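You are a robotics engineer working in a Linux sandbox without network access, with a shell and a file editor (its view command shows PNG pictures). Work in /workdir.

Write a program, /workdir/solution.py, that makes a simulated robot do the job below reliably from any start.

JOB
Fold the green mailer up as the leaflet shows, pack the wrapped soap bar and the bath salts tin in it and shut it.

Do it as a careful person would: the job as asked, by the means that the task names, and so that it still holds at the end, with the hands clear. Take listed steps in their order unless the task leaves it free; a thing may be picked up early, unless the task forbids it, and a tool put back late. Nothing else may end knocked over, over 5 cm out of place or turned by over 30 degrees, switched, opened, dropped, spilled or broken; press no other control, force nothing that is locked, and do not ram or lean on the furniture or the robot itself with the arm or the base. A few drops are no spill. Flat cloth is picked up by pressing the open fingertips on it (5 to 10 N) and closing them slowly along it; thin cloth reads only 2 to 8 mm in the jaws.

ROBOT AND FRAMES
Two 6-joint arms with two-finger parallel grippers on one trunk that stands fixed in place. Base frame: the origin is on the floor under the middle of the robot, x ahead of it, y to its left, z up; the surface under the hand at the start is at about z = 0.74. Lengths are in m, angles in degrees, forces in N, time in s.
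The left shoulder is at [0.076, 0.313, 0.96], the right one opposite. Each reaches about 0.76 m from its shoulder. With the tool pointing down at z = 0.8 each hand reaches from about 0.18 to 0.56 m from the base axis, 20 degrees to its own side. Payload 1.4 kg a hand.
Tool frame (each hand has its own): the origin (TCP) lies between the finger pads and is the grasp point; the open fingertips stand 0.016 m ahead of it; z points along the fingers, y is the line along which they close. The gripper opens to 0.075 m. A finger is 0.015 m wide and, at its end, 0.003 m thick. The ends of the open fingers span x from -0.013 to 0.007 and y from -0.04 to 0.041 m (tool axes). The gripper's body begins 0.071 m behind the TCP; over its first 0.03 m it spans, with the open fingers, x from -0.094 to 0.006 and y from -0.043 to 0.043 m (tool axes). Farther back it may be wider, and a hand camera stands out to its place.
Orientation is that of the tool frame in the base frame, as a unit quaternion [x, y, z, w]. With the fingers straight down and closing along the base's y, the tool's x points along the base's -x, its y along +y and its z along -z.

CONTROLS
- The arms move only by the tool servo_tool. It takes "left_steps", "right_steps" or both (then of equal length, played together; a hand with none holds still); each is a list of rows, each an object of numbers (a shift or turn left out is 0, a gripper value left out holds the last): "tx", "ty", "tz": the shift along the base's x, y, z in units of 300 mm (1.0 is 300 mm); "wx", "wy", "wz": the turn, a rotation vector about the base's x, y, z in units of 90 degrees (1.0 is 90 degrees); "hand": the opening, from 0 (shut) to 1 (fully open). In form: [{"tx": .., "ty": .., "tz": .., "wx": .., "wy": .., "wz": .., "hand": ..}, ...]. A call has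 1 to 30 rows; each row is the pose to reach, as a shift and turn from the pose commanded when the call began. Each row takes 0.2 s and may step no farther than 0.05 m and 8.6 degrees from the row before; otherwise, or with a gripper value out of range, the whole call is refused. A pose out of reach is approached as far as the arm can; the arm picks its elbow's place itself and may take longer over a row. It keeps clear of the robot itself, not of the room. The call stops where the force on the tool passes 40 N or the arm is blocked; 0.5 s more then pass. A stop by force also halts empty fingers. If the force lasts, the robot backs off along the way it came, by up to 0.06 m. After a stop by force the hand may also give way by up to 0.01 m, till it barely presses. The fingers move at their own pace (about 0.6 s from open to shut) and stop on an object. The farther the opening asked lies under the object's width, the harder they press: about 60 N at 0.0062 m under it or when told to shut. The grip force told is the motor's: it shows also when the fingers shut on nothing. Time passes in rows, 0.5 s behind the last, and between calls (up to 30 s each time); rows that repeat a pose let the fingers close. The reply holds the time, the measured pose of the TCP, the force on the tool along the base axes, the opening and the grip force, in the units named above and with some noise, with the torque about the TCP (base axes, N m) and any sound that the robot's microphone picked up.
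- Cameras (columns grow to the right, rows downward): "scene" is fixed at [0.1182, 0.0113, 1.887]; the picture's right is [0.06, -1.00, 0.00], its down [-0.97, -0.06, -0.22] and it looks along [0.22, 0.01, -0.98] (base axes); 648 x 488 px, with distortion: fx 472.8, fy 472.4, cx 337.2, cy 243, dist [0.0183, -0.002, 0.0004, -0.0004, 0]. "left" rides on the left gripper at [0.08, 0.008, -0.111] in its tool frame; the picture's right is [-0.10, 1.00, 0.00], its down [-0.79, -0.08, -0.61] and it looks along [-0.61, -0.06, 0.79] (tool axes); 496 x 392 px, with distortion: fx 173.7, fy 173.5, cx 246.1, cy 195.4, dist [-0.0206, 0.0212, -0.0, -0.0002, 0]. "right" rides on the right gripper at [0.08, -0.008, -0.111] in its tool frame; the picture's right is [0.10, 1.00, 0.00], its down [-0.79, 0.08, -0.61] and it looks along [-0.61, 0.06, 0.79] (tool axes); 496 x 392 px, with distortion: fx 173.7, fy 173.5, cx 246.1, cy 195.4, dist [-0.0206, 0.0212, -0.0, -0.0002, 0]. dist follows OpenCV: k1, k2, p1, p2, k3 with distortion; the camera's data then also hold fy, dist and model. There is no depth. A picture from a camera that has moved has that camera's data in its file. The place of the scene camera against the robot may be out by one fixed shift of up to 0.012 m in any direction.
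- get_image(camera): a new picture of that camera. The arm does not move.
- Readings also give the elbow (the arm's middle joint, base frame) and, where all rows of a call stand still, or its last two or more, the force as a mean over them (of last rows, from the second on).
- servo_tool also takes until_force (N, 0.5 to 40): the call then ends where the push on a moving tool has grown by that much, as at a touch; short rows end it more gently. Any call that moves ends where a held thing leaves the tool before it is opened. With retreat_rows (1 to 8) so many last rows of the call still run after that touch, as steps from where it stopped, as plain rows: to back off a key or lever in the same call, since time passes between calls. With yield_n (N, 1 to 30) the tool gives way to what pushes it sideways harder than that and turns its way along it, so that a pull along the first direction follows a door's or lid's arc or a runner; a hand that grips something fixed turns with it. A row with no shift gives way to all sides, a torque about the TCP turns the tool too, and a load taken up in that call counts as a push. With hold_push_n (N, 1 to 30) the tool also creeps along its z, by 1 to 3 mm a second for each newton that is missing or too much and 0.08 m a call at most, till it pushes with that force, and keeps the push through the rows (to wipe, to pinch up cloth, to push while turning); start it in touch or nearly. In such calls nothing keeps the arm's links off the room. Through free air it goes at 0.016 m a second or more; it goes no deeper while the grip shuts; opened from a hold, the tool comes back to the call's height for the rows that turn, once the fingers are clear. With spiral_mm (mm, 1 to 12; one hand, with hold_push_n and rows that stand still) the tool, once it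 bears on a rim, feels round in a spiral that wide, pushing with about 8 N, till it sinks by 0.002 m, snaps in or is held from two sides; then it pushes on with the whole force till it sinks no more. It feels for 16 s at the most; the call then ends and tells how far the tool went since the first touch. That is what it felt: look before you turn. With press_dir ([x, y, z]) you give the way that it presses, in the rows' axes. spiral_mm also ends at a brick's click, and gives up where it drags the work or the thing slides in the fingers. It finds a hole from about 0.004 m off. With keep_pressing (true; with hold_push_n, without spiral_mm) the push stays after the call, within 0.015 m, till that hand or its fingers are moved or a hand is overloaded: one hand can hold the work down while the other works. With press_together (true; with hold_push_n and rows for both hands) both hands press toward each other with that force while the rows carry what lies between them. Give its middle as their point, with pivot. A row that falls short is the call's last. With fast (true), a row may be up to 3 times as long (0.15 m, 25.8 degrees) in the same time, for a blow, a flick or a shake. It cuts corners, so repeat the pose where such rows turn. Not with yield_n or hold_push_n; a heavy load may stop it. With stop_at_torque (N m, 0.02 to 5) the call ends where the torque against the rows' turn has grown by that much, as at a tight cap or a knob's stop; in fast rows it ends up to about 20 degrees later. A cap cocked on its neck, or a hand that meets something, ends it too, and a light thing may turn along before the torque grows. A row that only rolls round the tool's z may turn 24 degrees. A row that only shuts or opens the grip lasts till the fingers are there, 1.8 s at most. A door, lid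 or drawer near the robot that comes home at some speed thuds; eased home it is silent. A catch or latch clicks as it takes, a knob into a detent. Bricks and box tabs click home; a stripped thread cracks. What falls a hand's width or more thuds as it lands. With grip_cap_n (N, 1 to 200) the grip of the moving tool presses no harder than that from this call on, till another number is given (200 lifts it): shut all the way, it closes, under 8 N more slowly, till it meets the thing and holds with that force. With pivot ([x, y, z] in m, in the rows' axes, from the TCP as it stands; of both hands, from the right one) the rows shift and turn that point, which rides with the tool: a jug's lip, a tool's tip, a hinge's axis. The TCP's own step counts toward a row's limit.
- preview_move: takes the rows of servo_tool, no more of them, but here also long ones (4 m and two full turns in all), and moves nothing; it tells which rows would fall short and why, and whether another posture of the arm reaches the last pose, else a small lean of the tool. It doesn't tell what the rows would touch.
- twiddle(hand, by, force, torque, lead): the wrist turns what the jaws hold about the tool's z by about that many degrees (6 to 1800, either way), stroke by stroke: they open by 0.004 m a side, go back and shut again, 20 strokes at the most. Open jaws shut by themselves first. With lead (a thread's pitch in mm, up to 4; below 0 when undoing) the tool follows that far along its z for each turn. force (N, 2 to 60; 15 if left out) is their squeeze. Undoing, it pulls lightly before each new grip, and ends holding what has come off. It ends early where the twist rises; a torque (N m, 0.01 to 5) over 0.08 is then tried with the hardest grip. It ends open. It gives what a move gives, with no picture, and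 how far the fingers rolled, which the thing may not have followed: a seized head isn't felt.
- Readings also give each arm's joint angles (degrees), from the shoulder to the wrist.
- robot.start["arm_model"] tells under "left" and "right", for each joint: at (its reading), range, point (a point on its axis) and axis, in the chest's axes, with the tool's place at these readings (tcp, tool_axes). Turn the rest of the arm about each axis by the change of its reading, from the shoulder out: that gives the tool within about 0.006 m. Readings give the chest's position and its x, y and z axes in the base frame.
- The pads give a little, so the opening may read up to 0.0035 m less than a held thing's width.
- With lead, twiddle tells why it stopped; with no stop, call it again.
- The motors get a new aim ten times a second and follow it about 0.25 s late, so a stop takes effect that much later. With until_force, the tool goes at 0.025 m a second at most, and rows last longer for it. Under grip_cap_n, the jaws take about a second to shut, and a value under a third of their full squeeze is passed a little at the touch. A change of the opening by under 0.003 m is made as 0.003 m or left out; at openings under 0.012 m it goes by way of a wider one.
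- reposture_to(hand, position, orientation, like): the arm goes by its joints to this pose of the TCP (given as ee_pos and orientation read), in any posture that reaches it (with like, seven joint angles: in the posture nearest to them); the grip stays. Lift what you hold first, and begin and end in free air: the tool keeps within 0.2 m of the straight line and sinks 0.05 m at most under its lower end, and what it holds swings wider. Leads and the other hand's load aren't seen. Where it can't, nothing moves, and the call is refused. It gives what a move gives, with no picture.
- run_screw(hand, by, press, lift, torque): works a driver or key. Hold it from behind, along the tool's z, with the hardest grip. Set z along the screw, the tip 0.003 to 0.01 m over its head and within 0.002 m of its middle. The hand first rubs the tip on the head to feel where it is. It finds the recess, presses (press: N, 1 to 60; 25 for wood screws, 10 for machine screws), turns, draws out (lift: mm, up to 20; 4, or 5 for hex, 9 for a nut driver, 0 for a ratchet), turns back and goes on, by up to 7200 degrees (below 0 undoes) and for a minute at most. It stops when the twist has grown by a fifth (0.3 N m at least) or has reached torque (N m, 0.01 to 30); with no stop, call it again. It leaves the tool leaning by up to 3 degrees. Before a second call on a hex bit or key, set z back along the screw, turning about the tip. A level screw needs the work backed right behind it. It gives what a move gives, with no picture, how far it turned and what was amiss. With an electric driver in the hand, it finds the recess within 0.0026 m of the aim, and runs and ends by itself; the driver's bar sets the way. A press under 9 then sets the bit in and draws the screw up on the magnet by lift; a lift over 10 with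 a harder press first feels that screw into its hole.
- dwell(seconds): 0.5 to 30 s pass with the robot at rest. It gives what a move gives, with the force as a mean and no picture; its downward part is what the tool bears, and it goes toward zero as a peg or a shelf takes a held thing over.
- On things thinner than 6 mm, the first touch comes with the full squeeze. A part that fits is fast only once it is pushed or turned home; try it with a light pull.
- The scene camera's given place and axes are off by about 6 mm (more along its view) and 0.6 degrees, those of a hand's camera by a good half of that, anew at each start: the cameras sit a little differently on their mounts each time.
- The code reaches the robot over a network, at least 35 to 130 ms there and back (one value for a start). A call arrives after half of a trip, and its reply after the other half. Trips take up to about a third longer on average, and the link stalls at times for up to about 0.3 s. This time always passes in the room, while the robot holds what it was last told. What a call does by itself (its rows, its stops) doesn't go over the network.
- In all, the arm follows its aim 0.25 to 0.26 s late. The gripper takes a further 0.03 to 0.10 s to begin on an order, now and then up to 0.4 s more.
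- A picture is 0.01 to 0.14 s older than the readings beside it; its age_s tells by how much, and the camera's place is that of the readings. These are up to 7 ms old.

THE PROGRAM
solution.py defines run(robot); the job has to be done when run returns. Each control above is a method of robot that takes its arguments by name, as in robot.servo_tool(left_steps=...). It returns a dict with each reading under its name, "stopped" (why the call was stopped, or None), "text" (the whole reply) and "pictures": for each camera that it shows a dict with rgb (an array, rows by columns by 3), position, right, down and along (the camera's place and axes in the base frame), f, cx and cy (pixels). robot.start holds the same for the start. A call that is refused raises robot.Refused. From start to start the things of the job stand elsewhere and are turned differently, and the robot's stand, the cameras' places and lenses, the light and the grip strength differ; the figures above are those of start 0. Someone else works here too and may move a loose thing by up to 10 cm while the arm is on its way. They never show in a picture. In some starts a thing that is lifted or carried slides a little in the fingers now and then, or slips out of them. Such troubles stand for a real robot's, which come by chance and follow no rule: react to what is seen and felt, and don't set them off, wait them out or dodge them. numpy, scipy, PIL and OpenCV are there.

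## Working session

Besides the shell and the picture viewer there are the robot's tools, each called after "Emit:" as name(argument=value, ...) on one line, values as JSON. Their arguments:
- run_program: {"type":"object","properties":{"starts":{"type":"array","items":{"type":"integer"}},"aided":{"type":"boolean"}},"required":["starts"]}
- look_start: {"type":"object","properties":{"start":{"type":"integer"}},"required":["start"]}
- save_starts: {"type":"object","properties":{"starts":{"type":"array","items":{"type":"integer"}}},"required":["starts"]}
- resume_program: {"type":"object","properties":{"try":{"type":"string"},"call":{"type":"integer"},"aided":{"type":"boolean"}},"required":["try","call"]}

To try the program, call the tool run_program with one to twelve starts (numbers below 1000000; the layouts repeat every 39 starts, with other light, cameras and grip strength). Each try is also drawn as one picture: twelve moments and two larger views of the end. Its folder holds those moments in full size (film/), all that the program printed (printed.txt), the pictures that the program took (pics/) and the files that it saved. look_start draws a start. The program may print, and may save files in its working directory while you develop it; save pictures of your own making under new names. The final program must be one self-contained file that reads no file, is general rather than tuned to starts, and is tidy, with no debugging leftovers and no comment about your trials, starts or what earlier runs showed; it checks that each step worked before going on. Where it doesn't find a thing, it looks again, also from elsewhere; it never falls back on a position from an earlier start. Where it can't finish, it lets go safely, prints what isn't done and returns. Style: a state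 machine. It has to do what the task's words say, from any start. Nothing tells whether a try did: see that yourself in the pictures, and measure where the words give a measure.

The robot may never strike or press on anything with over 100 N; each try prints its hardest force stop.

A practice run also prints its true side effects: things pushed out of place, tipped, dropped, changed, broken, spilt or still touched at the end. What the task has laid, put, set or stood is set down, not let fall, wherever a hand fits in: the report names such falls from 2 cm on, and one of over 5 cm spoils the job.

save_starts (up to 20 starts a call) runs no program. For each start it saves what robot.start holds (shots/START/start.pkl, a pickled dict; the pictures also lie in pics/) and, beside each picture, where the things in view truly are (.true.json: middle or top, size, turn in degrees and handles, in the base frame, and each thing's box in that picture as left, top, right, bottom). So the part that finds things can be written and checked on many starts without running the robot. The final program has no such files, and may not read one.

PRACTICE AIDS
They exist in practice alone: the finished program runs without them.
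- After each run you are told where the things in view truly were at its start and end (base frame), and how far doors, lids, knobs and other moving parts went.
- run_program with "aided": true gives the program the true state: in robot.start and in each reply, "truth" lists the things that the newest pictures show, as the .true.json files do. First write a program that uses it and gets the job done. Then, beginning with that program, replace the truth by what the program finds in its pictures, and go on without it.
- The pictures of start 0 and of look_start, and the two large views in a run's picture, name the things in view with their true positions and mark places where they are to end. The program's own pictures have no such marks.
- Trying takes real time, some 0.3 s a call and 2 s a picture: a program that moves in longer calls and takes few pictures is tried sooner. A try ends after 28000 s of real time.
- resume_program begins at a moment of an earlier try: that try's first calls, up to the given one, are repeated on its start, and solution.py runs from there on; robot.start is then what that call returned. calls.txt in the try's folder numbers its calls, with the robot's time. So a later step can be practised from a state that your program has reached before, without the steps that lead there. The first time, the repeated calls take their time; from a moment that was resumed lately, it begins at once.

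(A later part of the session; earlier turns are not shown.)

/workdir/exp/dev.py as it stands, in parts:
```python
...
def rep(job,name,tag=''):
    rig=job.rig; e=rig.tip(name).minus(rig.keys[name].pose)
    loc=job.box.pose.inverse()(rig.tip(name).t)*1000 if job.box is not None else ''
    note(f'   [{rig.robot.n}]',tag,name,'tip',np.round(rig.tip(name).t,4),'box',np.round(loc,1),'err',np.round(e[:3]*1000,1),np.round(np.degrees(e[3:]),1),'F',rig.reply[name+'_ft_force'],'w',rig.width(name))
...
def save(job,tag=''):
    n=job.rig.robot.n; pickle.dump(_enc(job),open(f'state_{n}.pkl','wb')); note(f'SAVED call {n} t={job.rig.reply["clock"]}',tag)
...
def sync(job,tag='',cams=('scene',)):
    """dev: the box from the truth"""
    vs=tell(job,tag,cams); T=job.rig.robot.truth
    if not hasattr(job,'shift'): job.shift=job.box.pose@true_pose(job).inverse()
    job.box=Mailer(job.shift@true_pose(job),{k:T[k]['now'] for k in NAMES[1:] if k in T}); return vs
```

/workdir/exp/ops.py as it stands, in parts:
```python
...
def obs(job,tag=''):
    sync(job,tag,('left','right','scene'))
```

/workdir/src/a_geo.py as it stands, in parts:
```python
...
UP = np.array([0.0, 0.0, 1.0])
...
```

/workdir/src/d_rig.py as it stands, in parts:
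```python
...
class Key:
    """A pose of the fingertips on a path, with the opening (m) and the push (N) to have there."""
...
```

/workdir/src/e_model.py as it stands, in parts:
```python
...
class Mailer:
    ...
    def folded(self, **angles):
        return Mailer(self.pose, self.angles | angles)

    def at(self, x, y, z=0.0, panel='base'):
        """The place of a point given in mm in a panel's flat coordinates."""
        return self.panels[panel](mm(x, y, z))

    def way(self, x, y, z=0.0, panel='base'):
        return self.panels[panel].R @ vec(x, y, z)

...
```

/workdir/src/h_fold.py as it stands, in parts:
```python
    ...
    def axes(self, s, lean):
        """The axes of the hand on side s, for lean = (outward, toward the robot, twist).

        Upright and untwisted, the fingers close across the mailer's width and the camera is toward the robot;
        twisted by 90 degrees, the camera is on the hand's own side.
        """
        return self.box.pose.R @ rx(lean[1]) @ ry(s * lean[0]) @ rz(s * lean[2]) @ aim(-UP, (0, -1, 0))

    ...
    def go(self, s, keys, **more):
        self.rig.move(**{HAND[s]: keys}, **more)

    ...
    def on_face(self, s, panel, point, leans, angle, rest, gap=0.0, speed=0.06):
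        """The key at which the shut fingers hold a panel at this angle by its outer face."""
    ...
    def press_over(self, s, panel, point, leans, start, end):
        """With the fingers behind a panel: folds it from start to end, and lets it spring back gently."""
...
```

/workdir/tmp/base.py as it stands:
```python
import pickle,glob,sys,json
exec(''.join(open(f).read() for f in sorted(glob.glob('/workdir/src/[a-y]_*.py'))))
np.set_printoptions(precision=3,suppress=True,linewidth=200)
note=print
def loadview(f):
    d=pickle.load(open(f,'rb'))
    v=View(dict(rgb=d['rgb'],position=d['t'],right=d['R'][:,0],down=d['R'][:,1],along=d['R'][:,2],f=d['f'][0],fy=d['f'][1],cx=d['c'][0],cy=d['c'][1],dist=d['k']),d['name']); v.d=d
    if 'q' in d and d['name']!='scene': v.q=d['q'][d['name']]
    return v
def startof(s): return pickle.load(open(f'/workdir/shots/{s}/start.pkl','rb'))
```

```bash
cd /workdir && cat src/f_see.py src/g_job.py src/h_fold.py
```

```text
# ---------------------------------------------------------------- seeing the mailer

GREEN, NOT_GREEN = 0.10, 0.07          # greenness of the board at least, and of the room at most


def outline_matches(view, mailer, reach):
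    """Finds the green outline within reach pixels of where the model has it.

    Gives the rim points that were found, their places in the picture and the outward normals there.
    """
    points, ways = mailer.rim()
    uv = view.project(points)
    along = view.project(points + ways * 1e-3) - uv
    normals = along[:, ::-1] * vec(1, -1) / (np.linalg.norm(along, axis=1)[:, None] + 1e-9)
    mask = mailer.silhouette(view).astype(np.float32)
    outer, inner = sample(mask, np.stack([uv + 3 * normals, uv - 3 * normals]))
    normals[outer > inner] *= -1
    seen = np.flatnonzero((np.abs(outer - inner) > 0.9) & view.inside(uv, 4))
    if not len(seen):
        return seen, uv[seen], normals[seen]
    uv, normals = uv[seen], normals[seen]
    s, k = np.arange(-reach - 3, reach + 3.01, 0.5), 6
    line = uv[:, None] + normals[:, None] * s[None, :, None]
    green, colour = sample(view.green, line), sample(view.colour, line)
    edge = (green[:, :-2 * k] > GREEN) & (green[:, 2 * k:] < NOT_GREEN) & \
        (colour[:, 2 * k:, 1] > 0.8 * colour[:, :-2 * k, 1])
    score = edge * (green[:, k - 2:-k - 2] - green[:, k + 2:-k + 2]) * np.exp(-0.5 * (s[k:-k] / reach) ** 2)
    best, rows = score.argmax(1), np.arange(len(seen))
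    found = score[rows, best] > 0.02
    window = colour[rows[:, None], best[:, None] + np.arange(2 * k + 1)]
    step = window[:, 0] - window[:, -1]
    share = np.einsum('nkc,nc->nk', window - window[:, -1:], step) / ((step * step).sum(1)[:, None] + 1e-6)
    offset = s[best] + (np.clip(share, -0.2, 1.2).sum(1) - 0.5) * 0.5
    return seen[found], (uv + normals * offset[:, None])[found], normals[found]


def search_blank(views):
    """The flat blank's place on the table, from its green shape, and how well that fits (1 is perfect)."""
    cell, x0, y0, size = 0.005, -0.15, -0.7, 280
    X, Y = np.meshgrid(x0 + cell * np.arange(size), y0 + cell * np.arange(size), indexing='ij')
    grid = np.stack([X, Y, np.full_like(X, TABLE)], -1)
    votes, counts = np.zeros((2, size, size), np.float32)
    for view in views:
        uv = view.project(grid)
        green, light = sample(view.green, uv), sample(view.soft[..., 1], uv)
        known = view.inside(uv) & ((green > GREEN) | (light > 0.6 * np.median(view.soft[..., 1])))
        votes += known * np.where(green > GREEN, 1.0, -0.6)
        counts += known
    evidence = (votes / np.maximum(counts, 1)).astype(np.float32)
    best, half = (-1.0,), 68
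    for yaw in range(-180, 180, 4):
        shape = np.zeros((2 * half + 1,) * 2, np.float32)
        for outline in OUTLINE.values():
            cells = (outline @ rz(yaw).T)[:, 1::-1] / cell + half
            cv2.fillPoly(shape, [np.round(cells * 16).astype(np.int32)], 1, shift=4)
        pattern = 2 * shape - cv2.dilate(shape, np.ones((9, 9)))
        score = cv2.matchTemplate(evidence, pattern, cv2.TM_CCORR) / shape.sum()
        i, j = np.unravel_index(score.argmax(), score.shape)
        best = max(best, (float(score[i, j]), x0 + (i + half) * cell, y0 + (j + half) * cell, yaw))
    return Mailer.lying(*best[1:]), best[0]


def locate_camera(view, mailer, reaches=(24, 16, 10, 5, 3, 3)):
    """Fits the view's pose to the mailer.  Gives the weight matrix of that fit, or None for a poor one."""
    prior, x = view.pose, np.zeros(6)
    for reach in reaches:
        chosen, uv, normals = outline_matches(view, mailer, reach)
        points = mailer.rim(chosen)[0]

        def misfit(x):
            return np.r_[((view.project(points, prior.nudged(x)) - uv) * normals).sum(1), x / np.repeat([0.02, 0.1], 3)]

        fit = least_squares(misfit, x, loss='cauchy', f_scale=reach / 5, x_scale=0.01, max_nfev=15)
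        x = fit.x
        view.pose = prior.nudged(x)
    if (np.abs(fit.fun[:-6]) < 0.8).sum() < 90:
        view.pose = prior
        return None
    return fit.jac.T @ fit.jac


FINGER_MARK = mm(6.3, 0, 15.2)          # midway between the two places where the fingers look 3 mm thick


def fingertips(views, mount):
    """Where the middle between the open fingertips lies in the camera's axes, or None if they are not made out."""
    step = 0.25
    Y, Z = np.meshgrid(np.arange(-60, 60, step), np.arange(36, -4, -step))
    uv = views[0].lens(mount.inverse()(np.stack([np.full_like(Y, 6.0), Y, Z], -1) / 1000))
    found = []
    for view in views:
        light, rays = sample(view.colour[..., 1], uv), []
        for side in (-1, 1):
            columns = np.abs(Y[0] - side * 39) < 17
            patch, y = light[:, columns], Y[0, columns]
            around = np.r_[patch[:120, :12].ravel(), patch[:120, -12:].ravel(), patch[:20].ravel()]
            ground, finger = np.median(around), np.percentile(patch[-50:], 15)
            dark = (ground - patch) / max(ground - finger, 1)
            dark = dark * cv2.dilate((dark > 0.5).astype(np.uint8), np.ones((21, 21)))
            widths = dark.sum(1) * step
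            thin = np.flatnonzero(widths[:-10] < 3.0)
            if len(thin) and around.std() < 0.25 * (ground - finger):
                row = thin.max()
                band = dark[row:row + 8].sum(0)
                z = np.interp(3.0, widths[row:row + 2], Z[row:row + 2, 0])
                ray = mm(6, band @ y / (band.sum() + 1e-9), z) - mount.t
                rays.append(ray / ray[2])
        if len(rays) == 2:
            found.append(mount.R.T @ (rays[0] + rays[1]) / 2 * 0.078 / (rays[1][1] - rays[0][1]))
    return np.median(found, axis=0) if len(found) > 1 else None


def calibrate(rig, blank, views):
    """Fits both arms' errors and the blank's place to hand pictures of the flat blank.  Gives the blank."""
    marks = {name: fingertips([v for v in views if v.name == name], rig.arms[name].told_mount) for name in SIDES}
    spread = np.r_[np.radians([1.2, 1.0, 1.0, 1.5, 1.5, 1.5]), [0.004] * 3, np.radians([0.5] * 3), np.radians([0.3] * 4)]
    floor = np.diag(np.r_[[0.0006] * 3, np.radians([0.15] * 3)] ** 2)
    shots = []
    for view in views:
        weight = locate_camera(view, blank)
        if weight is not None:
            whiten = np.linalg.inv(np.linalg.cholesky(np.linalg.inv(weight) * 1.5 + floor))
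            shots.append((view, blank.pose.inverse() @ view.pose, whiten))
    if min(sum(view.name == name for view, _, _ in shots) for name in SIDES) < 4:
        raise Trouble('too few good pictures of the blank')

    def unpack(x):
        return blank.pose.nudged(np.r_[x[:2] * 0.03, 0, 0, 0, x[2] * 0.1]), \
            {'left': x[3:19] * spread, 'right': x[19:] * spread}

    def misfit(x):
        pose, errors = unpack(x)
        out = [x]
        for view, relative, whiten in shots:
            camera = rig.arms[view.name].camera_pose(view.q, view.lag, errors[view.name])
            out.append(whiten @ camera.minus(pose @ relative))
        for name, mark in marks.items():
            if mark is not None:
                out.append((rig.arms[name].mount(errors[name])(mark) - FINGER_MARK) / 0.0004)
        return np.concatenate(out)

    fit = least_squares(misfit, np.zeros(35), loss='soft_l1', f_scale=2.0, max_nfev=25)
    pose, errors = unpack(fit.x)
    for name, arm in rig.arms.items():
        arm.errors = errors[name]
        arm.tip_in_camera = arm.mount(arm.errors).inverse() @ TIP
        rig.keys[name] = rig.here(name)
    for view in views:
        view.pose = rig.arms[view.name].camera_pose(view.q, view.lag)
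    note('calibrated', len(shots), 'rms', np.sqrt((fit.fun[35:] ** 2).mean()), marks, fit.x)
    return Mailer(pose)


# ---------------------------------------------------------------- the job

HAND = {-1: 'left', 1: 'right'}
CREASE = 0.8                  # a crease's stiffness, in N m per radian and metre
YIELD, SET = 15.0, 0.6        # a crease keeps about this share of what it is bent beyond this angle
CREASE_LENGTH = {name: np.ptp(OUTLINE[name] @ vec(*PANELS[name][2], 0)) for name in NAMES[1:]}


def steps(first, last, size):
    return np.linspace(first, last, max(1, int(np.ceil(abs(last - first) / size))) + 1)


def hand_axes(yaw, out=0.0, roll=0.0):
    """Fingers down with the camera on the side opposite the heading yaw; out tilts them toward that heading."""
    return rz(yaw) @ ry(-out) @ rx(roll) @ DOWN


class Job:
    def __init__(self, robot):
        self.rig = Rig(robot)
        self.box = None

    def park_key(self, name, grip=None):
        side = self.rig.arms[name].side
        return Key((0.27, side * 0.36, 0.95), hand_axes(-side * 25), grip)

    def park(self, *names, grip=None):
        self.rig.move(speed=0.2, settle=1, **{name: self.park_key(name, grip) for name in names or SIDES})

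    def survey(self):
        rig = self.rig
        self.park(grip=OPENING)
        views = [rig.look(name) for name in ('scene', *SIDES)]
        blank, score = search_blank(views)
        note('search', blank.pose.t, blank.yaw, score)
        shots = []
        for name in SIDES:
            side = rig.arms[name].side
            for x, y, z, yaw, out, roll in ((0.33, 0.10, 0.92, -20, 0, 0), (0.30, 0.02, 0.86, 10, 20, -15),
                                            (0.40, 0.02, 0.87, -50, 15, 15), (0.36, -0.03, 0.86, -90, 25, 0),
                                            (0.28, 0.04, 0.85, -100, -5, -15), (0.38, 0.12, 0.85, -110, 10, 25),
                                            (0.35, 0.14, 0.85, -45, -10, -10)):
                rig.move(speed=0.2, settle=2, **{name: Key((x, side * y, z), hand_axes(side * yaw, out, side * roll))})
                shots.append(rig.look(name))
            self.park(name)
        self.box = calibrate(rig, blank, shots)
        scene = rig.look('scene')
        if locate_camera(scene, self.box, (16, 10, 5, 3, 3)) is not None:
            rig.scene_pose = scene.pose
        note('blank', self.box.pose.t, self.box.yaw, 'scene', scene.pose.minus(scene.told))
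        return shots


    # ------------------------------------------------------------ hand poses about the mailer

    def axes(self, s, lean):
        """The axes of the hand on side s, for lean = (outward, toward the robot, twist).

        Upright and untwisted, the fingers close across the mailer's width and the camera is toward the robot;
        twisted by 90 degrees, the camera is on the hand's own side.
        """
        return self.box.pose.R @ rx(lean[1]) @ ry(s * lean[0]) @ rz(s * lean[2]) @ aim(-UP, (0, -1, 0))

    def key(self, s, x, y, z, lean, grip=0.0, **more):
        """A key at a place given in mm in the mailer's axes, with x counted toward the hand's own side."""
        return Key(self.box.at(s * x, y, z), self.axes(s, lean), grip, **more)

    def go(self, s, keys, **more):
        self.rig.move(**{HAND[s]: keys}, **more)

    def ready(self, s, grip=0.0):
        return self.key(s, 215, -30, 150, (25, 10, 45), grip)

    @staticmethod
    def backed(key, by):
        """The key drawn back along the fingers."""
        return Key(key.pose(vec(0, 0, -by)), key.pose.R, key.grip)

    def pin(self, s, x, y, lean, force=14):
        """Holds the base down with the shut fingers."""
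        self.go(s, [self.key(s, x + 60, y - 10, 140, lean), self.key(s, x + 8, y, 70, lean),
                    self.key(s, x, y, 14, lean), self.key(s, x, y, 3, lean, speed=0.04),
                    self.key(s, x, y, 1, lean, push=-force * UP, wait=1)])

    def unpin(self, s):
        pose = self.rig.keys[HAND[s]].pose
        self.go(s, [Key(pose.t, pose.R), Key(pose.t + 0.01 * UP, pose.R),
                    Key(pose.t + self.box.way(s * 0.01, 0, 0.08), pose.R),
                    Key(pose.t + self.box.way(s * 0.06, -0.01, 0.14), pose.R), self.ready(s)])

    # ------------------------------------------------------------ folding

    def tip_up(self, s, hinge, panel, edge, normal, lean, angle, force=6):
        """Lifts an edge off the table by friction: the fingers push against it and rise round the hinge."""
        box, R, normal = self.box, self.axes(s, lean), unit((*normal, 0))

        def key(a, gap, push=0, down=0, lift=0.0, speed=0.02):
            bent = box.folded(**{hinge: a})
            return Key(bent.at(*edge, 0, panel) + box.way(*normal) * gap / 1000 + lift * UP, R, 0.0,
                       -push * bent.way(*normal, panel) - down * UP, speed=speed)

        self.go(s, [key(0, 14, lift=0.07, speed=None), key(0, 14, lift=0.015, speed=None)])
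        self.go(s, [key(0, 14, speed=0.04), key(0, 14, 0, 3), key(0, 2, 2, 3), key(0, 2, force, 2),
                    *[key(a, 2, force) for a in range(5, angle + 1, 5)]])
        self.peek(s, 'tip_up')
        self.go(s, [key(angle, 2), key(angle, 20, speed=0.05), key(angle, 45, lift=0.01, speed=0.1)])

    def on_face(self, s, panel, point, leans, angle, rest, gap=0.0, speed=0.06):
        """The key at which the shut fingers hold a panel at this angle by its outer face."""
        bent = self.box.folded(**{panel: angle})
        lean = [np.interp(angle, list(leans), column) for column in np.transpose(list(leans.values()))]
        _, crease, axis, outline = PANELS[panel]
        lever = abs(np.cross((*axis, 0), mm(*point, 0) - mm(*crease, 0))[2])
        sprung = np.clip(angle - rest, 0, YIELD + (1 - SET) * (angle - YIELD)) if angle > 0 else 0
        force = CREASE * CREASE_LENGTH[panel] * np.radians(sprung) / lever
        return Key(bent.at(*point, -3.5 - gap, panel), self.axes(s, lean), 0.0, force * bent.way(0, 0, 1, panel),
                   speed=speed)

    def press_over(self, s, panel, point, leans, start, end):
        """With the fingers behind a panel: folds it from start to end, and lets it spring back gently."""
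        rest, sprung_to = self.box.angles[panel], SET * (end - YIELD) - 22
        self.go(s, [self.on_face(s, panel, point, leans, a, rest) for a in steps(start, end, 8)])
        self.rig.trim(HAND[s], self.box.folded(**{panel: end}).way(0, 0, 1, panel)[None])
        self.peek(s, f'pressed {panel} {end}')
        back = [self.on_face(s, panel, point, leans, a, sprung_to + 22, speed=0.09) for a in steps(end, sprung_to, 10)]
        self.go(s, [*back, self.backed(back[-1], 0.07)])

    def fold(self, s, panel, point, leans, end):
        """Reaches behind a panel that stands off the table and folds it to this angle."""
        rest = self.box.angles[panel]
        behind = self.on_face(s, panel, point, leans, rest - 6, rest, gap=8)
        self.go(s, [self.backed(behind, 0.07), behind], settle=0)
        self.press_over(s, panel, point, leans, rest - 6, end)
```

```bash
cd /workdir && cat exp/dev.py exp/ops.py exp/e27.py mk.py lg last; cat tmp/plan.py
```

```text
import pickle, builtins, base64, time, zlib
np.set_printoptions(precision=4, suppress=True, linewidth=220)
def note(*a):
    with open('log.txt','a') as f: builtins.print(*a,file=f)
TNAME={'front wall':'front','back wall':'back','lid':'lid','tuck flap':'tuck'}
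for _s,_n in (('right','R'),('left','L')):
    for _a,_b in (('outer wall','outer'),('wall top','top'),('inner wall','inner'),('front ear','earF'),('back ear','earB'),('lid wing','wing')): TNAME[f'{_s} {_a}']=_b+_n
class Spy:
    """dev: counts calls, keeps the truth"""
    def __init__(s,robot,start=None,n=0): s.r=robot; s.start=start or robot.start; s.n=n; s.truth={}; s.fresh={}; s.Refused=robot.Refused
    def __getattr__(s,k):
        if k.startswith('__') or k=='r': raise AttributeError(k)
        def f(**kw):
            out=getattr(s.r,k)(**kw); s.n+=1
            if k=='servo_tool':
                s.fresh={}
                for l in out['text'].split('\n'):
                    if not l.startswith(('clock','left_','right_','chest','left joints','right joints')): note('   TEXT',s.n,l)
            for t in out.get('truth',[]) if k=='get_image' else []:
                n=t['name'].replace('green mailer ',''); n=TNAME.get(n,n); s.truth[n]=t; s.fresh[n]=t
            return out
        return f
    def __getstate__(s): return {k:v for k,v in s.__dict__.items() if k not in('r','Refused')}
    def __setstate__(s,d): s.__dict__.update(d)
def tstr(T):
    m=T.get('green mailer'); s=f"M {m['centre']} yaw {m['yaw']} tilt {m['tilt']} " if m else ''
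    return s+' '.join(f"{k}={T[k]['now']:.0f}" for k in NAMES if k in T and abs(T[k]['now'])>=0.5)
def tell(job,tag='',cams=('scene',)):
    vs=[job.rig.look(c) for c in cams]; note(f'[{job.rig.robot.n}]',tag,tstr(job.rig.robot.fresh)); return vs
def rep(job,name,tag=''):
    rig=job.rig; e=rig.tip(name).minus(rig.keys[name].pose)
    loc=job.box.pose.inverse()(rig.tip(name).t)*1000 if job.box is not None else ''
    note(f'   [{rig.robot.n}]',tag,name,'tip',np.round(rig.tip(name).t,4),'box',np.round(loc,1),'err',np.round(e[:3]*1000,1),np.round(np.degrees(e[3:]),1),'F',rig.reply[name+'_ft_force'],'w',rig.width(name))
def true_box(job):
    T=job.rig.robot.truth; m=T['green mailer']
    return Mailer.lying(*m['centre'][:2],m['yaw'],{k:T[k]['now'] for k in NAMES[1:] if k in T})
def _enc(o):
    if type(o).__name__ in ('Pose','Arm','Rig','Key','Mailer','Job','Spy','Edge','Thing'):
        return {'__cls__':type(o).__name__,'d':{k:_enc(v) for k,v in (o.__getstate__() if isinstance(o,Spy) else o.__dict__).items() if k not in('start','views')}}
    if isinstance(o,dict): return {k:_enc(v) for k,v in o.items() if k not in('pictures',)}
    if isinstance(o,(list,tuple)): return type(o)(_enc(v) for v in o)
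    return o
def _dec(o):
    if isinstance(o,dict) and '__cls__' in o:
        c=globals()[o['__cls__']]; x=c.__new__(c); x.__dict__.update({k:_dec(v) for k,v in o['d'].items()}); return x
    if isinstance(o,dict): return {k:_dec(v) for k,v in o.items()}
    if isinstance(o,(list,tuple)): return type(o)(_dec(v) for v in o)
    return o
def save(job,tag=''):
    n=job.rig.robot.n; pickle.dump(_enc(job),open(f'state_{n}.pkl','wb')); note(f'SAVED call {n} t={job.rig.reply["clock"]}',tag)
def begin(robot):
    if STATE is None: return Job(Spy(robot))
    job=_dec(pickle.loads(zlib.decompress(base64.b64decode(STATE)))); job.rig.robot.r=robot; job.rig.robot.Refused=robot.Refused; return job
_look=Rig.look
def _look2(self,name):
    v=_look(self,name); n=self.robot.n
    pickle.dump(dict(name=name,rgb=v.rgb,t=v.pose.t,R=v.pose.R,f=v.f,c=v.c,k=v.k,truth=dict(self.robot.fresh),tips={h:(self.tip(h).t,self.tip(h).R,self.width(h)) for h in SIDES},q={h:self.arms[h].q for h in SIDES}),open(f'view_{n:04d}_{name}.pkl','wb'))
    return v
Rig.look=_look2
def run(robot):
    job=begin(robot)
    try: main(job)
    except Exception:
        import traceback; note(traceback.format_exc())
    save(job,'end')
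def true_pose(job):
    T=job.rig.robot.truth; m=T['green mailer']; F=job.rig.robot.fresh
    yaw=m['yaw']
    ax=[(F[k]['pivot'],mm(*p,0)) for k,p in (('outerL',(-90.8,0)),('outerR',(90.8,0))) if k in F]
    if len(ax)==2: yaw=(yaw+yaw+wrap(heading(np.subtract(ax[1][0],ax[0][0]))-yaw))/2
    return Mailer.lying(*m['centre'][:2],yaw).pose
def sync(job,tag='',cams=('scene',)):
    """dev: the box from the truth"""
    vs=tell(job,tag,cams); T=job.rig.robot.truth
    if not hasattr(job,'shift'): job.shift=job.box.pose@true_pose(job).inverse()
    job.box=Mailer(job.shift@true_pose(job),{k:T[k]['now'] for k in NAMES[1:] if k in T}); return vs
def _peek(job,s,tag):
    tell(job,tag,(HAND[s],)); rep(job,HAND[s])
Job.peek=_peek
def obs(job,tag=''):
    sync(job,tag,('left','right','scene'))
def main(job):
    rig=job.rig; sync(job); s=1
    job.pin(-s,-16,44,(48,-25,50),15); rep(job,HAND[-s]); job.go(s,job.ready(s)); sync(job,'pinned'); save(job)
    b=job.box.folded(front=0)
    leans={15:(0,-14,90),30:(4,-8,90),60:(16,12,90),90:(24,20,90),130:(28,25,90)}
    def ln(a): return [np.interp(a,list(leans),c) for c in np.transpose(list(leans.values()))]
    def key(a,gap,push=0,down=0,lift=0.0,speed=0.03,**k):
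        bent=b.folded(front=a)
        return Key(bent.at(s*55,-117.6,0,'front')+b.way(0,-1,0)*gap/1000+(lift-a*1e-4)*UP,job.axes(s,ln(a)),0.0,push*b.way(0,1,0)-down*UP,speed=speed,**k)
    job.go(s,[key(0,10,lift=0.05,speed=None),key(0,10,lift=0.012,speed=None),key(0,10),key(0,10,0,1),key(0,2,5,1,speed=0.02),key(0,2,5,0,wait=1)]); rep(job,'right','in')
    job.go(s,[key(a,2+a/25,np.interp(a,[20,60],[5,2.5]),speed=0.015 if a<13 else 0.035) for a in range(4,61,4)]); job.peek(s,'60')
    job.go(s,[job.on_face(s,'front',(s*55,-106),leans,a,0) for a in (70,80,90)]); job.peek(s,'90')
    job.press_over(s,'front',(s*55,-106),leans,90,160)
    obs(job,'front'); save(job)
#!/usr/bin/env python3
"""mk.py exp.py [state.pkl] : builds a development solution.py"""
import sys,glob,base64,zlib,os
src=''.join(open(f).read() for f in sorted(glob.glob('/workdir/src/[a-y]_*.py')))
st='None' if len(sys.argv)<3 else repr(base64.b64encode(zlib.compress(open(sys.argv[2],'rb').read())).decode())
ops=open('/workdir/exp/ops.py').read() if os.path.exists('/workdir/exp/ops.py') else ''
open('/workdir/solution.py','w').write(src+open('/workdir/exp/dev.py').read()+f'\nSTATE={st}\n'+ops+open(sys.argv[1]).read())
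compile(open('/workdir/solution.py').read(),'solution.py','exec')
#!/bin/bash
# lg [n]: logs of the last run(s)
for d in $(ls -d /workdir/runs/* | grep "$(ls -d /workdir/runs/* | tail -1 | sed 's/_start.*//')"); do echo "== $d"; cat $d/log.txt | cut -c1-${1:-230}; done
#!/bin/bash
# last cols scale [glob] : montage of the last run's pictures
d=$(ls -d /workdir/runs/* | tail -1)
python3 /workdir/tmp/mont.py /workdir/tmp/m.png $1 $2 $(ls $d/pics/${3:-*}.png | tail -${4:-12})
exec(open('/workdir/tmp/base.py').read())
import itertools
from scipy.spatial import cKDTree
START=startof(8)
ARMS={n:Arm(n,START) for n in SIDES}
HAND={-1:'left',1:'right'}
_cl={}
def cloud(opening=0.0):
    k=round(opening*1000)
    if k in _cl: return _cl[k]
    P=[]; g=k/2
    for z in np.r_[0:24:3,24:72:4]:
        x0=np.interp(z,[0,20,40,52,62,72],[-7,-26,-47,-64,-94,-94]); th=np.interp(z,[0,20,40,55,72],[2.5,8,15,24,24])
        for s in (-1,1):
            for x in np.linspace(x0,6,max(3,int((6-x0)/5))): P+=[(x,s*(g+th),-z)]+([(x,s*g,-z)] if k>4 else [])
            for y in np.linspace(0,th,max(2,int(th/5))): P+=[(x0,s*(g+y),-z),(6,s*(g+y),-z)]
    for z in (72,80,88,97):
        w=max(44,g+24) if z<81 else 44
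        for x in np.linspace(-94,6,18): P+=[(x,w,-z),(x,-w,-z)]
        for y in np.linspace(-w,w,16): P+=[(-94,y,-z),(6,y,-z)]
    for x in np.linspace(-94,6,12):
        for y in np.linspace(-44,44,10): P+=[(x,y,-72)]
    for z in range(100,230,8):
        r=30 if z<160 else 40
        for a in range(0,360,20): P.append((-44+r*cos(a),r*sin(a),-z))
    for z in (105,112,120):
        for y in (-20,-10,0,10,20): P.append((-94,y,-z))
    for x in range(-14,70,6): P.append((x,0,-133))
    for d in itertools.product((-1,0,1),repeat=3):
        if any(d): P.append(tuple(vec(82,0,-131)+17*unit(d)))
    _cl[k]=np.array(P)/1000; return _cl[k]
def polydist(P,Q):
    """distance of 2d points to polygon (0 inside)"""
    A=Q[:,:2]; B=np.roll(A,-1,0); d=B-A; w=P[:,None,:]-A[None]
    t=np.clip((w*d).sum(-1)/(d*d).sum(-1),0,1); dist=np.linalg.norm(w-t[...,None]*d,axis=-1).min(1)
    c=((A[:,1]>P[:,None,1])!=(B[:,1]>P[:,None,1]))&(w[...,0]<d[:,0]*w[...,1]/(d[:,1]+1e-15))
    return np.where(c.sum(1)%2==1,0,dist)
_GR={}
for _n in NAMES:
    Q=OUTLINE[_n]; lo=Q[:,:2].min(0)-0.06; hi=Q[:,:2].max(0)+0.06
    X,Y=np.meshgrid(np.arange(lo[0],hi[0],0.001),np.arange(lo[1],hi[1],0.001),indexing='ij')
    _GR[_n]=(lo,polydist(np.c_[X.ravel(),Y.ravel()],Q).reshape(X.shape))
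def pdist(P,box,n):
    L=box.panels[n].inverse()(P); lo,G=_GR[n]; ij=np.clip(np.round((L[:,:2]-lo)*1000).astype(int),0,np.array(G.shape)-1)
    return np.hypot(G[ij[:,0],ij[:,1]],L[:,2])*1000-1
def clear(pose,opening,box,touch=(),others=(),tipzone=-1):
    """dict of clearances in mm; panels in touch are only checked against the hand beyond the tip zone"""
    C=cloud(opening); P=pose(C); far=C[:,2]<-tipzone; out={}
    for n in NAMES:
        if n=='base' or (abs(box.panels[n].R[2,2]-1)<1e-4 and box.panels[n](OUTLINE[n][0])[2]<TABLE+0.002): continue
        D=pdist(P,box,n); out[n]=D.min() if n not in touch or D.min()<1.5 else D[C[:,2]<-0.022].min()+3
    out["table"]=(P[C[:,2]<-0.02,2].min()-TABLE-0.002)*1000
    for tree in others: out['hand']=tree.query(P[::3],distance_upper_bound=0.1)[0].min()*1000-12
    return out
def tree(pose,opening=0): return cKDTree(pose(cloud(opening)))
def lean(box,s,side=0,front=0,twist=0):
    return box.pose.R@rx(front)@ry(s*side)@rz(s*twist)@aim((0,0,-1),(0,-1,0))
_seed={}
def room(name,pose):
    arm=ARMS[name]; a=heading(pose(mm(-44,0,-200))-vec(0.06,arm.side*0.3,0))
    if name not in _seed: _seed[name]=arm.angles_for(Pose((0.33,arm.side*0.1,0.85),hand_axes(-arm.side*40)),arm.q)[0]
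    q,r=arm.angles_for(pose,_seed[name])
    return min(r,(175-np.degrees(q[2]))*0.5),np.degrees(q)
def search(s,path,grid,others=(),top=8,need=None,test=None):
    """path: list of (point, opening, box, touch); the same orientation all along"""
    res=[]
    for o in itertools.product(*grid):
        worst=(99,'')
        if test and not test(lean(path[0][2],s,*o)): continue
        for p,g,b,touch in path:
            c=clear(Pose(p,lean(b,s,*o)),g,b,touch,others); n=min(c,key=c.get); worst=min(worst,(c[n],n))
            if worst[0]<1: break
        if worst[0]<1: continue
        r=min(room(HAND[s],Pose(p+vec(dx,0,0),lean(b,s,*o)))[0] for p,g,b,touch in (path[0],path[len(path)//2],path[-1]) for dx in (-0.012,0.012))
        if r>2: res.append((min(worst[0],r*1.5,20)+0.02*(min(worst[0],40)+min(r,30)),o,round(worst[0],1),worst[1],round(r,1)))
    res.sort(reverse=True)
    for r in res[:top]: print('  ',r[1:])
    if not res: print('   none')
    return res
def draw(items,fn='/workdir/tmp/m.png',sc=1.1):
    """items: list of (box,[(pose,opening)])"""
    rows=[]
    for box,hands in items:
        ims=[]
        for ax,org in (((0,1),(230,300)),((0,2),(230,330)),((1,2),(230,330))):
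            im=np.full((int(400*sc),int(460*sc),3),255,np.uint8)
            def uv(P):
                L=box.pose.inverse()(P)*1000; return np.round(np.c_[org[0]+L[:,ax[0]],org[1]-(100 if ax==(0,1) else 0)-L[:,ax[1]]]*sc).astype(np.int32)
            for n in NAMES: cv2.polylines(im,[uv(box.panels[n](OUTLINE[n]))],True,(0,130,0),1,cv2.LINE_AA)
            for (pose,g),c in zip(hands,((0,0,200),(200,0,0),(0,160,220),(200,0,200))):
                for p in uv(pose(cloud(g))): cv2.circle(im,tuple(map(int,p)),1,c,-1)
            ims.append(im)
        rows.append(np.hstack(ims))
    cv2.imwrite(fn,np.vstack(rows))
B0=Mailer.lying(0.36,0,-90)
def ori(frames,a):
    F=np.array(frames,float); return [np.interp(a,F[:,0],F[:,k]) for k in (1,2,3)]
def check(s,fn,frames,angs,others=(),verbose=True):
    """fn(a)->(point,opening,box,touch)"""
    out=[]; 
    for a in angs:
        p,g,b,touch=fn(a); pose=Pose(p,lean(b,s,*ori(frames,a)))
        c=clear(pose,g,b,touch,others); n=min(c,key=c.get); r=min(room(HAND[s],Pose(p+vec(dx,0,0),pose.R))[0] for dx in (-0.01,0.01))
        out.append((a,round(c[n]),n,round(r)))
    if verbose: print(frames,' '.join(f'{a}:{c}{n}/{r}' for a,c,n,r in out))
    return out
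def optimise(s,fn,frames,angs,others=(),iters=300,cap=14):
    rng=np.random.default_rng(0)
    def score(F):
        o=check(s,fn,F,angs,others,False); v=np.array([min(c,r*1.2,cap) for a,c,n,r in o]); A=np.array(F,float)
        return v.min()+0.5*v.mean()-0.01*np.abs(np.diff(A[:,1:],axis=0)).sum()
    best=score(frames); F=np.array(frames)
    for i in range(iters):
        G=F.copy(); k=rng.integers(len(F)); d=rng.integers(-2,3,3)*5*(1+(i%5==0)); 
        if i%3==0: G[:,1:]+=d
        else: G[k,1:]+=d
        sc=score(G.tolist())
        if sc>best: best,F=sc,G
    check(s,fn,[tuple(f) for f in F.tolist()],angs,others); return F
def _cyl(a,b,r,n=12):
    u=unit(b-a); e=unit(np.cross(u,(0.3,0.5,0.8))); f=np.cross(u,e); L=np.linalg.norm(b-a)
    P=[a+u*t+r*(e*cos(k)+f*sin(k)) for t in np.linspace(0,L,max(2,int(L/0.015))) for k in range(0,360,360//n)]
    return P+[c+0.5*r*(e*cos(k)+f*sin(k)) for c in (a,b) for k in range(0,360,60)]
def armcloud(name,pose):
    r,q=room(name,pose); _,P,A=ARMS[name].chain(np.radians(q))
    fore=unit(P[2]-P[3]); n=np.cross(A[3],fore); n*=np.sign(n[2]); el=P[2]+0.06*n-0.06*fore
    return np.array(_cyl(P[4],P[4]-0.06*A[4],0.031)+_cyl(P[3]-0.036*A[3],P[3]+0.036*A[3],0.031)+_cyl(P[3],P[4],0.028)+_cyl(P[3],el,0.032)+_cyl(el,P[2],0.045)+_cyl(P[2]-0.05*A[2],P[2]+0.05*A[2],0.035)+_cyl(P[2],P[1],0.035)),r
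def whole(s,pose,opening=0):
    A,r=armcloud(HAND[s],pose); return np.vstack([pose(cloud(opening)),A]),r
def full(s,pose,opening,box,touch=(),other=None):
    """clearances incl. the arm; other = cKDTree of the other arm"""
    c=clear(pose,opening,box,touch); A,r=armcloud(HAND[s],pose)
    for n in c:
        if n!='table': c[n]=min(c[n],pdist(A,box,n).min())
    c['table']=min(c['table'],(A[:,2].min()-TABLE)*1000)
    if other is not None: c['arm']=min(99,other.query(np.vstack([pose(cloud(opening))[::2],A]),distance_upper_bound=0.12)[0].min()*1000)
    return c,r
def wtree(s,pose,opening=0): return cKDTree(whole(s,pose,opening)[0])
def short(c,r,lim=25): return f"r{r:.0f} "+','.join(f'{k}{v:.0f}' for k,v in sorted(c.items(),key=lambda kv:kv[1]) if v<lim or k=='arm')
def pushed(s,pose,force):
    """the commanded pose for a push"""
    arm=ARMS[HAND[s]]; q=np.radians(room(HAND[s],pose)[1]); return arm.tip_pose(q+arm.give(q,np.array(force,float)))
```

```bash
cd /workdir && cat exp/e28.py | head -40; cat exp/e20.py; cat tmp/base.py; cat runs/041_start8/log.txt | head -12
```

```text
def main(job):
    rig=job.rig; sync(job); s=1
    job.pin(-s,-14,44,(46,-22,50),19); job.go(s,job.ready(s)); sync(job,'pinned'); save(job)
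    rng=np.random.default_rng(0)
    V=[(fr,sd,N) for fr in (-4,-10,-16) for sd in (-6,0,8) for N in (1.5,2.5,3.5,5)]
    for i in rng.permutation(len(V)):
        fr,sd,N=V[i]; sp=0.015
        b=job.box.folded(front=0); R=job.axes(s,(sd,fr,90))
        def key(a,gap,push=0,down=0,lift=0.0,speed=0.02,**k):
            bent=b.folded(front=a)
            return Key(bent.at(s*45,-117.6,0,'front')+b.way(0,-1,0)*gap/1000+(lift+0.001)*UP,R,0.0,push*b.way(0,1,0)-down*UP,speed=speed,**k)
        try:
            job.go(s,[key(0,7,lift=0.012,speed=0.06),key(0,7,speed=0.03),key(0,7,0,1),key(0,2,N,1,speed=0.03),key(0,2,N,0,wait=1)]); p=rig.tip('right').t
            job.go(s,[*[key(a,2,N,speed=sp) for a in (2,4,6,8,12)],key(16,2,N)]); q=rig.tip('right').t; rig.look('right'); I=b.pose.inverse()
            a=rig.robot.truth['front']['now']
            note((fr,sd,N),(I(p)*1000).round(1)[1:],(I(q)*1000).round(1)[1:],'front',a,'HOLD' if a>3 else '',rig.robot.truth['green mailer']['centre'][0])
            job.go(s,[key(8,2,N,speed=0.04),key(0,2,2,1),key(0,9,speed=0.05)] if a>3 else [key(16,9,speed=0.06)],settle=0)
        except Trouble as e: note((fr,sd,N),e); job.go(s,[key(16,19,speed=0.06)])
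        rig.look('right'); job.box=Mailer(job.shift@true_pose(job))
def main(job):
    rig=job.rig; sync(job); b=job.box
    s=1
    job.pin(-s,15,-36,(30,12,90)); rep(job,HAND[-s])
    job.go(s,job.ready(s))
    job.tip_up(s,'back','wingR',(s*104,215.6),(s*0.345,0.938),(-8,24,70),40,5)
    obs(job,'lid up'); save(job)
    K=lambda x,y,z,l,**k: job.key(s,x,y,z,l,**k)
    job.go(s,[K(190,190,70,(40,15,20)),K(160,188,12,(58,10,0)),K(155,188,5,(58,10,0),speed=0.04),K(120,188,5,(58,10,0),speed=0.04)]); job.peek(s,'under')
    job.go(s,[K(118,180,45,(64,5,0),push=0.6*UP),K(118,150,88,(64,-5,0),push=b.way(0,-0.6,0.6)),K(116,122,105,(62,-12,0),push=b.way(0,-1,0.3))],speed=0.06); job.peek(s,'upright')
    job.go(s,[K(66,112,88,(60,-18,0),push=b.way(-1,-1,0)),K(64,92,52,(56,-20,0),push=b.way(-1,-1.5,0))],speed=0.05); job.peek(s,'at wall')
    job.box=b.folded(back=0,lid=0)
    job.press_over(s,'back',(s*64,107),{60:(56,-20,0),110:(48,-12,0)},62,168)
    obs(job,'back'); save(job)
import pickle,glob,sys,json
exec(''.join(open(f).read() for f in sorted(glob.glob('/workdir/src/[a-y]_*.py'))))
np.set_printoptions(precision=3,suppress=True,linewidth=200)
note=print
def loadview(f):
    d=pickle.load(open(f,'rb'))
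    v=View(dict(rgb=d['rgb'],position=d['t'],right=d['R'][:,0],down=d['R'][:,1],along=d['R'][:,2],f=d['f'][0],fy=d['f'][1],cx=d['c'][0],cy=d['c'][1],dist=d['k']),d['name']); v.d=d
    if 'q' in d and d['name']!='scene': v.q=d['q'][d['name']]
    return v
def startof(s): return pickle.load(open(f'/workdir/shots/{s}/start.pkl','rb'))
[50]  M [0.369, 0.003, 0.741] yaw -92.0 tilt 0 
[53] pinned M [0.369, 0.002, 0.741] yaw -92.0 tilt 0 
SAVED call 53 t=70.9 
(-4, 0, 1.5) [-122.2    1.4] [-113.8   15.8] front 0.5  0.369
(-16, 8, 3.5) [-121.     1.7] [-119.4   13.2] front 10.5 HOLD 0.369
(-16, 0, 3.5) [-121.5    1. ] [-119.6   13.3] front 10.8 HOLD 0.369
(-4, -6, 3.5) [-121.1    2.2] [-100.2   15.9] front -0.0  0.369
(-4, -6, 5) [-120.5    1.9] [-90.5  16.2] front 0.0  0.37
(-10, 8, 2.5) [-121.8    1.8] [-120.6   13.1] front 9.8 HOLD 0.37
(-16, -6, 3.5) [-110.     3.6] [-99.   13.5] front -0.0  0.37
(-10, 8, 1.5) [-122.1    2.1] [-109.8   15.7] front 0.7  0.37
(-4, 8, 5) [-92.6   5.5] [-90.5  19.8] front -0.0  0.37
```

View /workdir/start0/pics/000_scene.png

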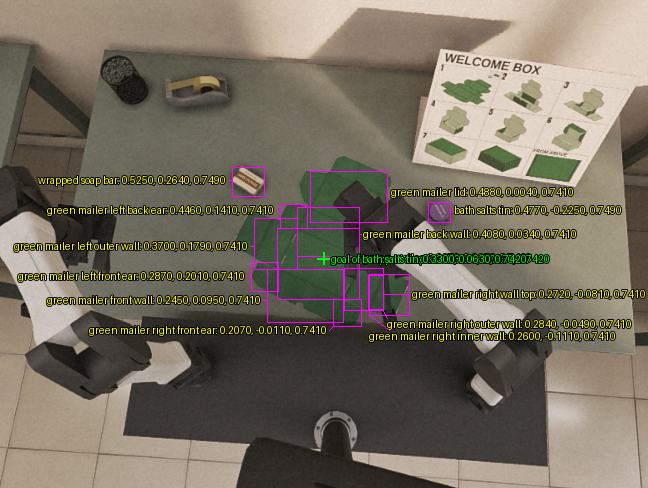

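```bash
cd /workdir && cat > exp/e30.py <<'EOF'
def main(job):
    rig=job.rig; sync(job); s=1; X=45; N=3.8
    b=job.box.folded(front=0)
    leans={15:(2,-10,90),30:(4,-6,90),60:(16,12,90),90:(24,20,90),130:(28,25,90)}
    def ln(a): return [np.interp(a,list(leans),c) for c in np.transpose(list(leans.values()))]
    def key(a,gap,push=0,down=0,lift=0.0,speed=0.03,**k):
        bent=b.folded(front=a)
        return Key(bent.at(s*X,-117.6,0,'front')+b.way(0,-1,0)*gap/1000+(lift+0.001-a*1e-4)*UP,job.axes(s,ln(a)),0.0,push*b.way(0,1,0)-down*UP,speed=speed,**k)
    job.go(s,[key(0,7,lift=0.05,speed=None),key(0,7,lift=0.012,speed=0.08),key(0,7),key(0,7,0,1),key(0,2,N,1),key(0,2,N,0,wait=1)]); rep(job,'right','in')
    job.go(s,[key(a,2,N,speed=0.015) for a in (2,4,6,8,12,16)]); job.peek(s,'16')
    job.go(s,[key(a,2+a/25,np.interp(a,[20,60],[N,2.5]),speed=0.03) for a in range(20,41,4)]); job.peek(s,'40')
    job.go(s,[key(a,2+a/25,np.interp(a,[20,60],[N,2.5]),speed=0.03) for a in range(44,61,4)]); job.peek(s,'60'); save(job)
    job.go(s,[job.on_face(s,'front',(s*X,-106),leans,a,0) for a in (70,80,90)]); job.peek(s,'90')
    job.press_over(s,'front',(s*X,-106),leans,90,160)
    obs(job,'front'); save(job)
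EOF
./mk.py exp/e30.py runs/041_start8/state_53.pkl
```

```text
(no output)
```

Emit:
resume_program(try="041_start8", call=53, aided=true)

```text
start 8: the program ran to its end; ended at 95 s after 19 calls; force stops 0; side effects: pillow box is still touched; picture: runs/043_start8/film.png
truly, at the start (base frame, m): green mailer middle [0.437, -0.01, 0.741], turned -93.0 degrees; wrapped soap bar middle [0.572, 0.149, 0.749], turned -123.0 degrees; green mailer inside top [0.441, -0.011, 0.742], turned -93.0 degrees; bath salts tin middle [0.582, -0.338, 0.749], turned 94.0 degrees; green mailer left inner wall middle [0.447, 0.178, 0.741], turned to 0.0 degrees (shut 90.0, open 0.0); green mailer left wall top middle [0.445, 0.145, 0.741], turned to 0.0 degrees (shut 90.0, open 0.0); green mailer right inner wall middle [0.428, -0.198, 0.741], turned to 0.0 degrees (shut 90.0, open 0.0); green mailer left front ear middle [0.358, 0.107, 0.741], turned to -0.0 degrees (shut 90.0, open 0.0); green mailer left outer wall middle [0.443, 0.111, 0.741], turned to -0.0 degrees (shut 90.0, open 0.0); green mailer right wall top middle [0.43, -0.165, 0.741], turned to 0.0 degrees (shut 90.0, open 0.0)
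truly, at the end (base frame, m): green mailer middle [0.369, 0.002, 0.741], turned -92.0 degrees; green mailer inside top [0.373, 0.002, 0.742], turned -92.0 degrees; bath salts tin middle [0.582, -0.338, 0.749], turned 94.0 degrees; green mailer back wall middle [0.456, -0.001, 0.741], turned to 0.0 degrees (shut 90.0, open 0.0); green mailer left back ear middle [0.459, 0.112, 0.741], turned to 0.0 degrees (shut 90.0, open 0.0); green mailer right back ear middle [0.45, -0.114, 0.741], turned to 0.0 degrees (shut 90.0, open 0.0); green mailer lid middle [0.542, -0.005, 0.741], turned to 0.0 degrees (shut 90.0, open 0.0); green mailer right front ear middle [0.279, -0.107, 0.741], turned to 0.0 degrees (shut 90.0, open 0.0); green mailer left outer wall middle [0.374, 0.124, 0.741], turned to -0.0 degrees (shut 90.0, open 0.0); green mailer right outer wall middle [0.364, -0.12, 0.741], turned to 0.0 degrees (shut 90.0, open 0.0); green mailer front wall middle [0.283, 0.006, 0.741], turned to 0.2 degrees (shut 90.0, open 0.0); green mailer left lid wing middle [0.548, 0.101, 0.741], turned to 0.3 degrees (shut 90.0, open 0.0); green mailer left wall top middle [0.376, 0.157, 0.741], turned to 0.0 degrees (shut 90.0, open 0.0); green mailer right lid wing middle [0.539, -0.111, 0.741], turned to 0.0 degrees (shut 90.0, open 0.0); green mailer right wall top middle [0.363, -0.153, 0.741], turned to 0.0 degrees (shut 90.0, open 0.0); green mailer left front ear middle [0.289, 0.119, 0.741], turned to -0.0 degrees (shut 90.0, open 0.0)
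truly, parts that move: green mailer left inner wall turns from 90 (shut) to 0 (open) degrees: 0 at the start, 0 to 0 on the way, 0 at the end; green mailer left wall top turns from 90 (shut) to 0 (open) degrees: 0 at the start, 0 to 0 on the way, 0 at the end; green mailer right inner wall turns from 90 (shut) to 0 (open) degrees: 0 at the start, 0 to 0 on the way, 0 at the end; green mailer left front ear turns from 90 (shut) to 0 (open) degrees: -0 at the start, -0 to -0 on the way, -0 at the end; green mailer left outer wall turns from 90 (shut) to 0 (open) degrees: -0 at the start, -0 to -0 on the way, -0 at the end; green mailer right wall top turns from 90 (shut) to 0 (open) degrees: 0 at the start, 0 to 0 on the way, 0 at the end; green mailer right front ear turns from 90 (shut) to 0 (open) degrees: 0 at the start, 0 to 0 on the way, 0 at the end; green mailer right outer wall turns from 90 (shut) to 0 (open) degrees: -0 at the start, -0 to -0 on the way, 0 at the end
```

```bash
cd /workdir && ./lg; ./last 3 1 '*' 9
```

```text
== /workdir/runs/043_start8
[54]  M [0.369, 0.002, 0.741] yaw -92.0 tilt 0 
   [55] in right tip [ 0.2416 -0.0426  0.7425] box [  44.2 -121.3    1.5] err [-1.7  0.9  0.5] [-0.3 -0.1  0.1] F [-7.3, -1.4, 2.3] w 0.0
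[57] 16 M [0.369, 0.002, 0.741] yaw -92.0 tilt 0 front=9
   [57]  right tip [ 0.2433 -0.0432  0.7523] box [  44.7 -119.6   11.3] err [-2.4  0.5 -5.1] [-0.   0.3  0.3] F [-5.6, 2.8, -2.6] w 0.0
[59] 40 M [0.369, 0.002, 0.741] yaw -92.0 tilt 0 
   [59]  right tip [ 0.2747 -0.0399  0.7788] box [ 39.6 -88.4  37.8] err [18.7  4.3  1.2] [ 0.8 -3.9 -0.2] F [3.6, 3.5, -1.8] w 0.0
[61] 60 M [0.369, 0.002, 0.741] yaw -92.0 tilt 0 
   [61]  right tip [ 0.2863 -0.0436  0.793 ] box [ 42.6 -76.7  52. ] err [14.7  1.5  3.6] [ 0.4 -2.8 -0.9] F [3.4, 3.4, -0.7] w 0.0
SAVED call 61 t=83.1 
[63] 90 M [0.369, 0.002, 0.741] yaw -92.0 tilt 0 
   [63]  right tip [ 0.3147 -0.0451  0.7965] box [ 42.6 -48.2  55.5] err [11.5  1.8  5.5] [ 0.2 -2.4 -1. ] F [2.2, 4.2, -2.1] w 0.0
[68] pressed front 160 M [0.369, 0.002, 0.741] yaw -92.0 tilt 0 
   [68]  right tip [ 0.3435 -0.0602  0.7581] box [ 56.  -18.6  17.1] err [ -5.9 -10.6 -11.7] [-2.1  1.8 -0.5] F [0.9, -0.9, -3.2] w 0.0
[72] front M [0.369, 0.002, 0.741] yaw -92.0 tilt 0 
SAVED call 72 t=94.2 
SAVED call 72 t=94.2 end
```

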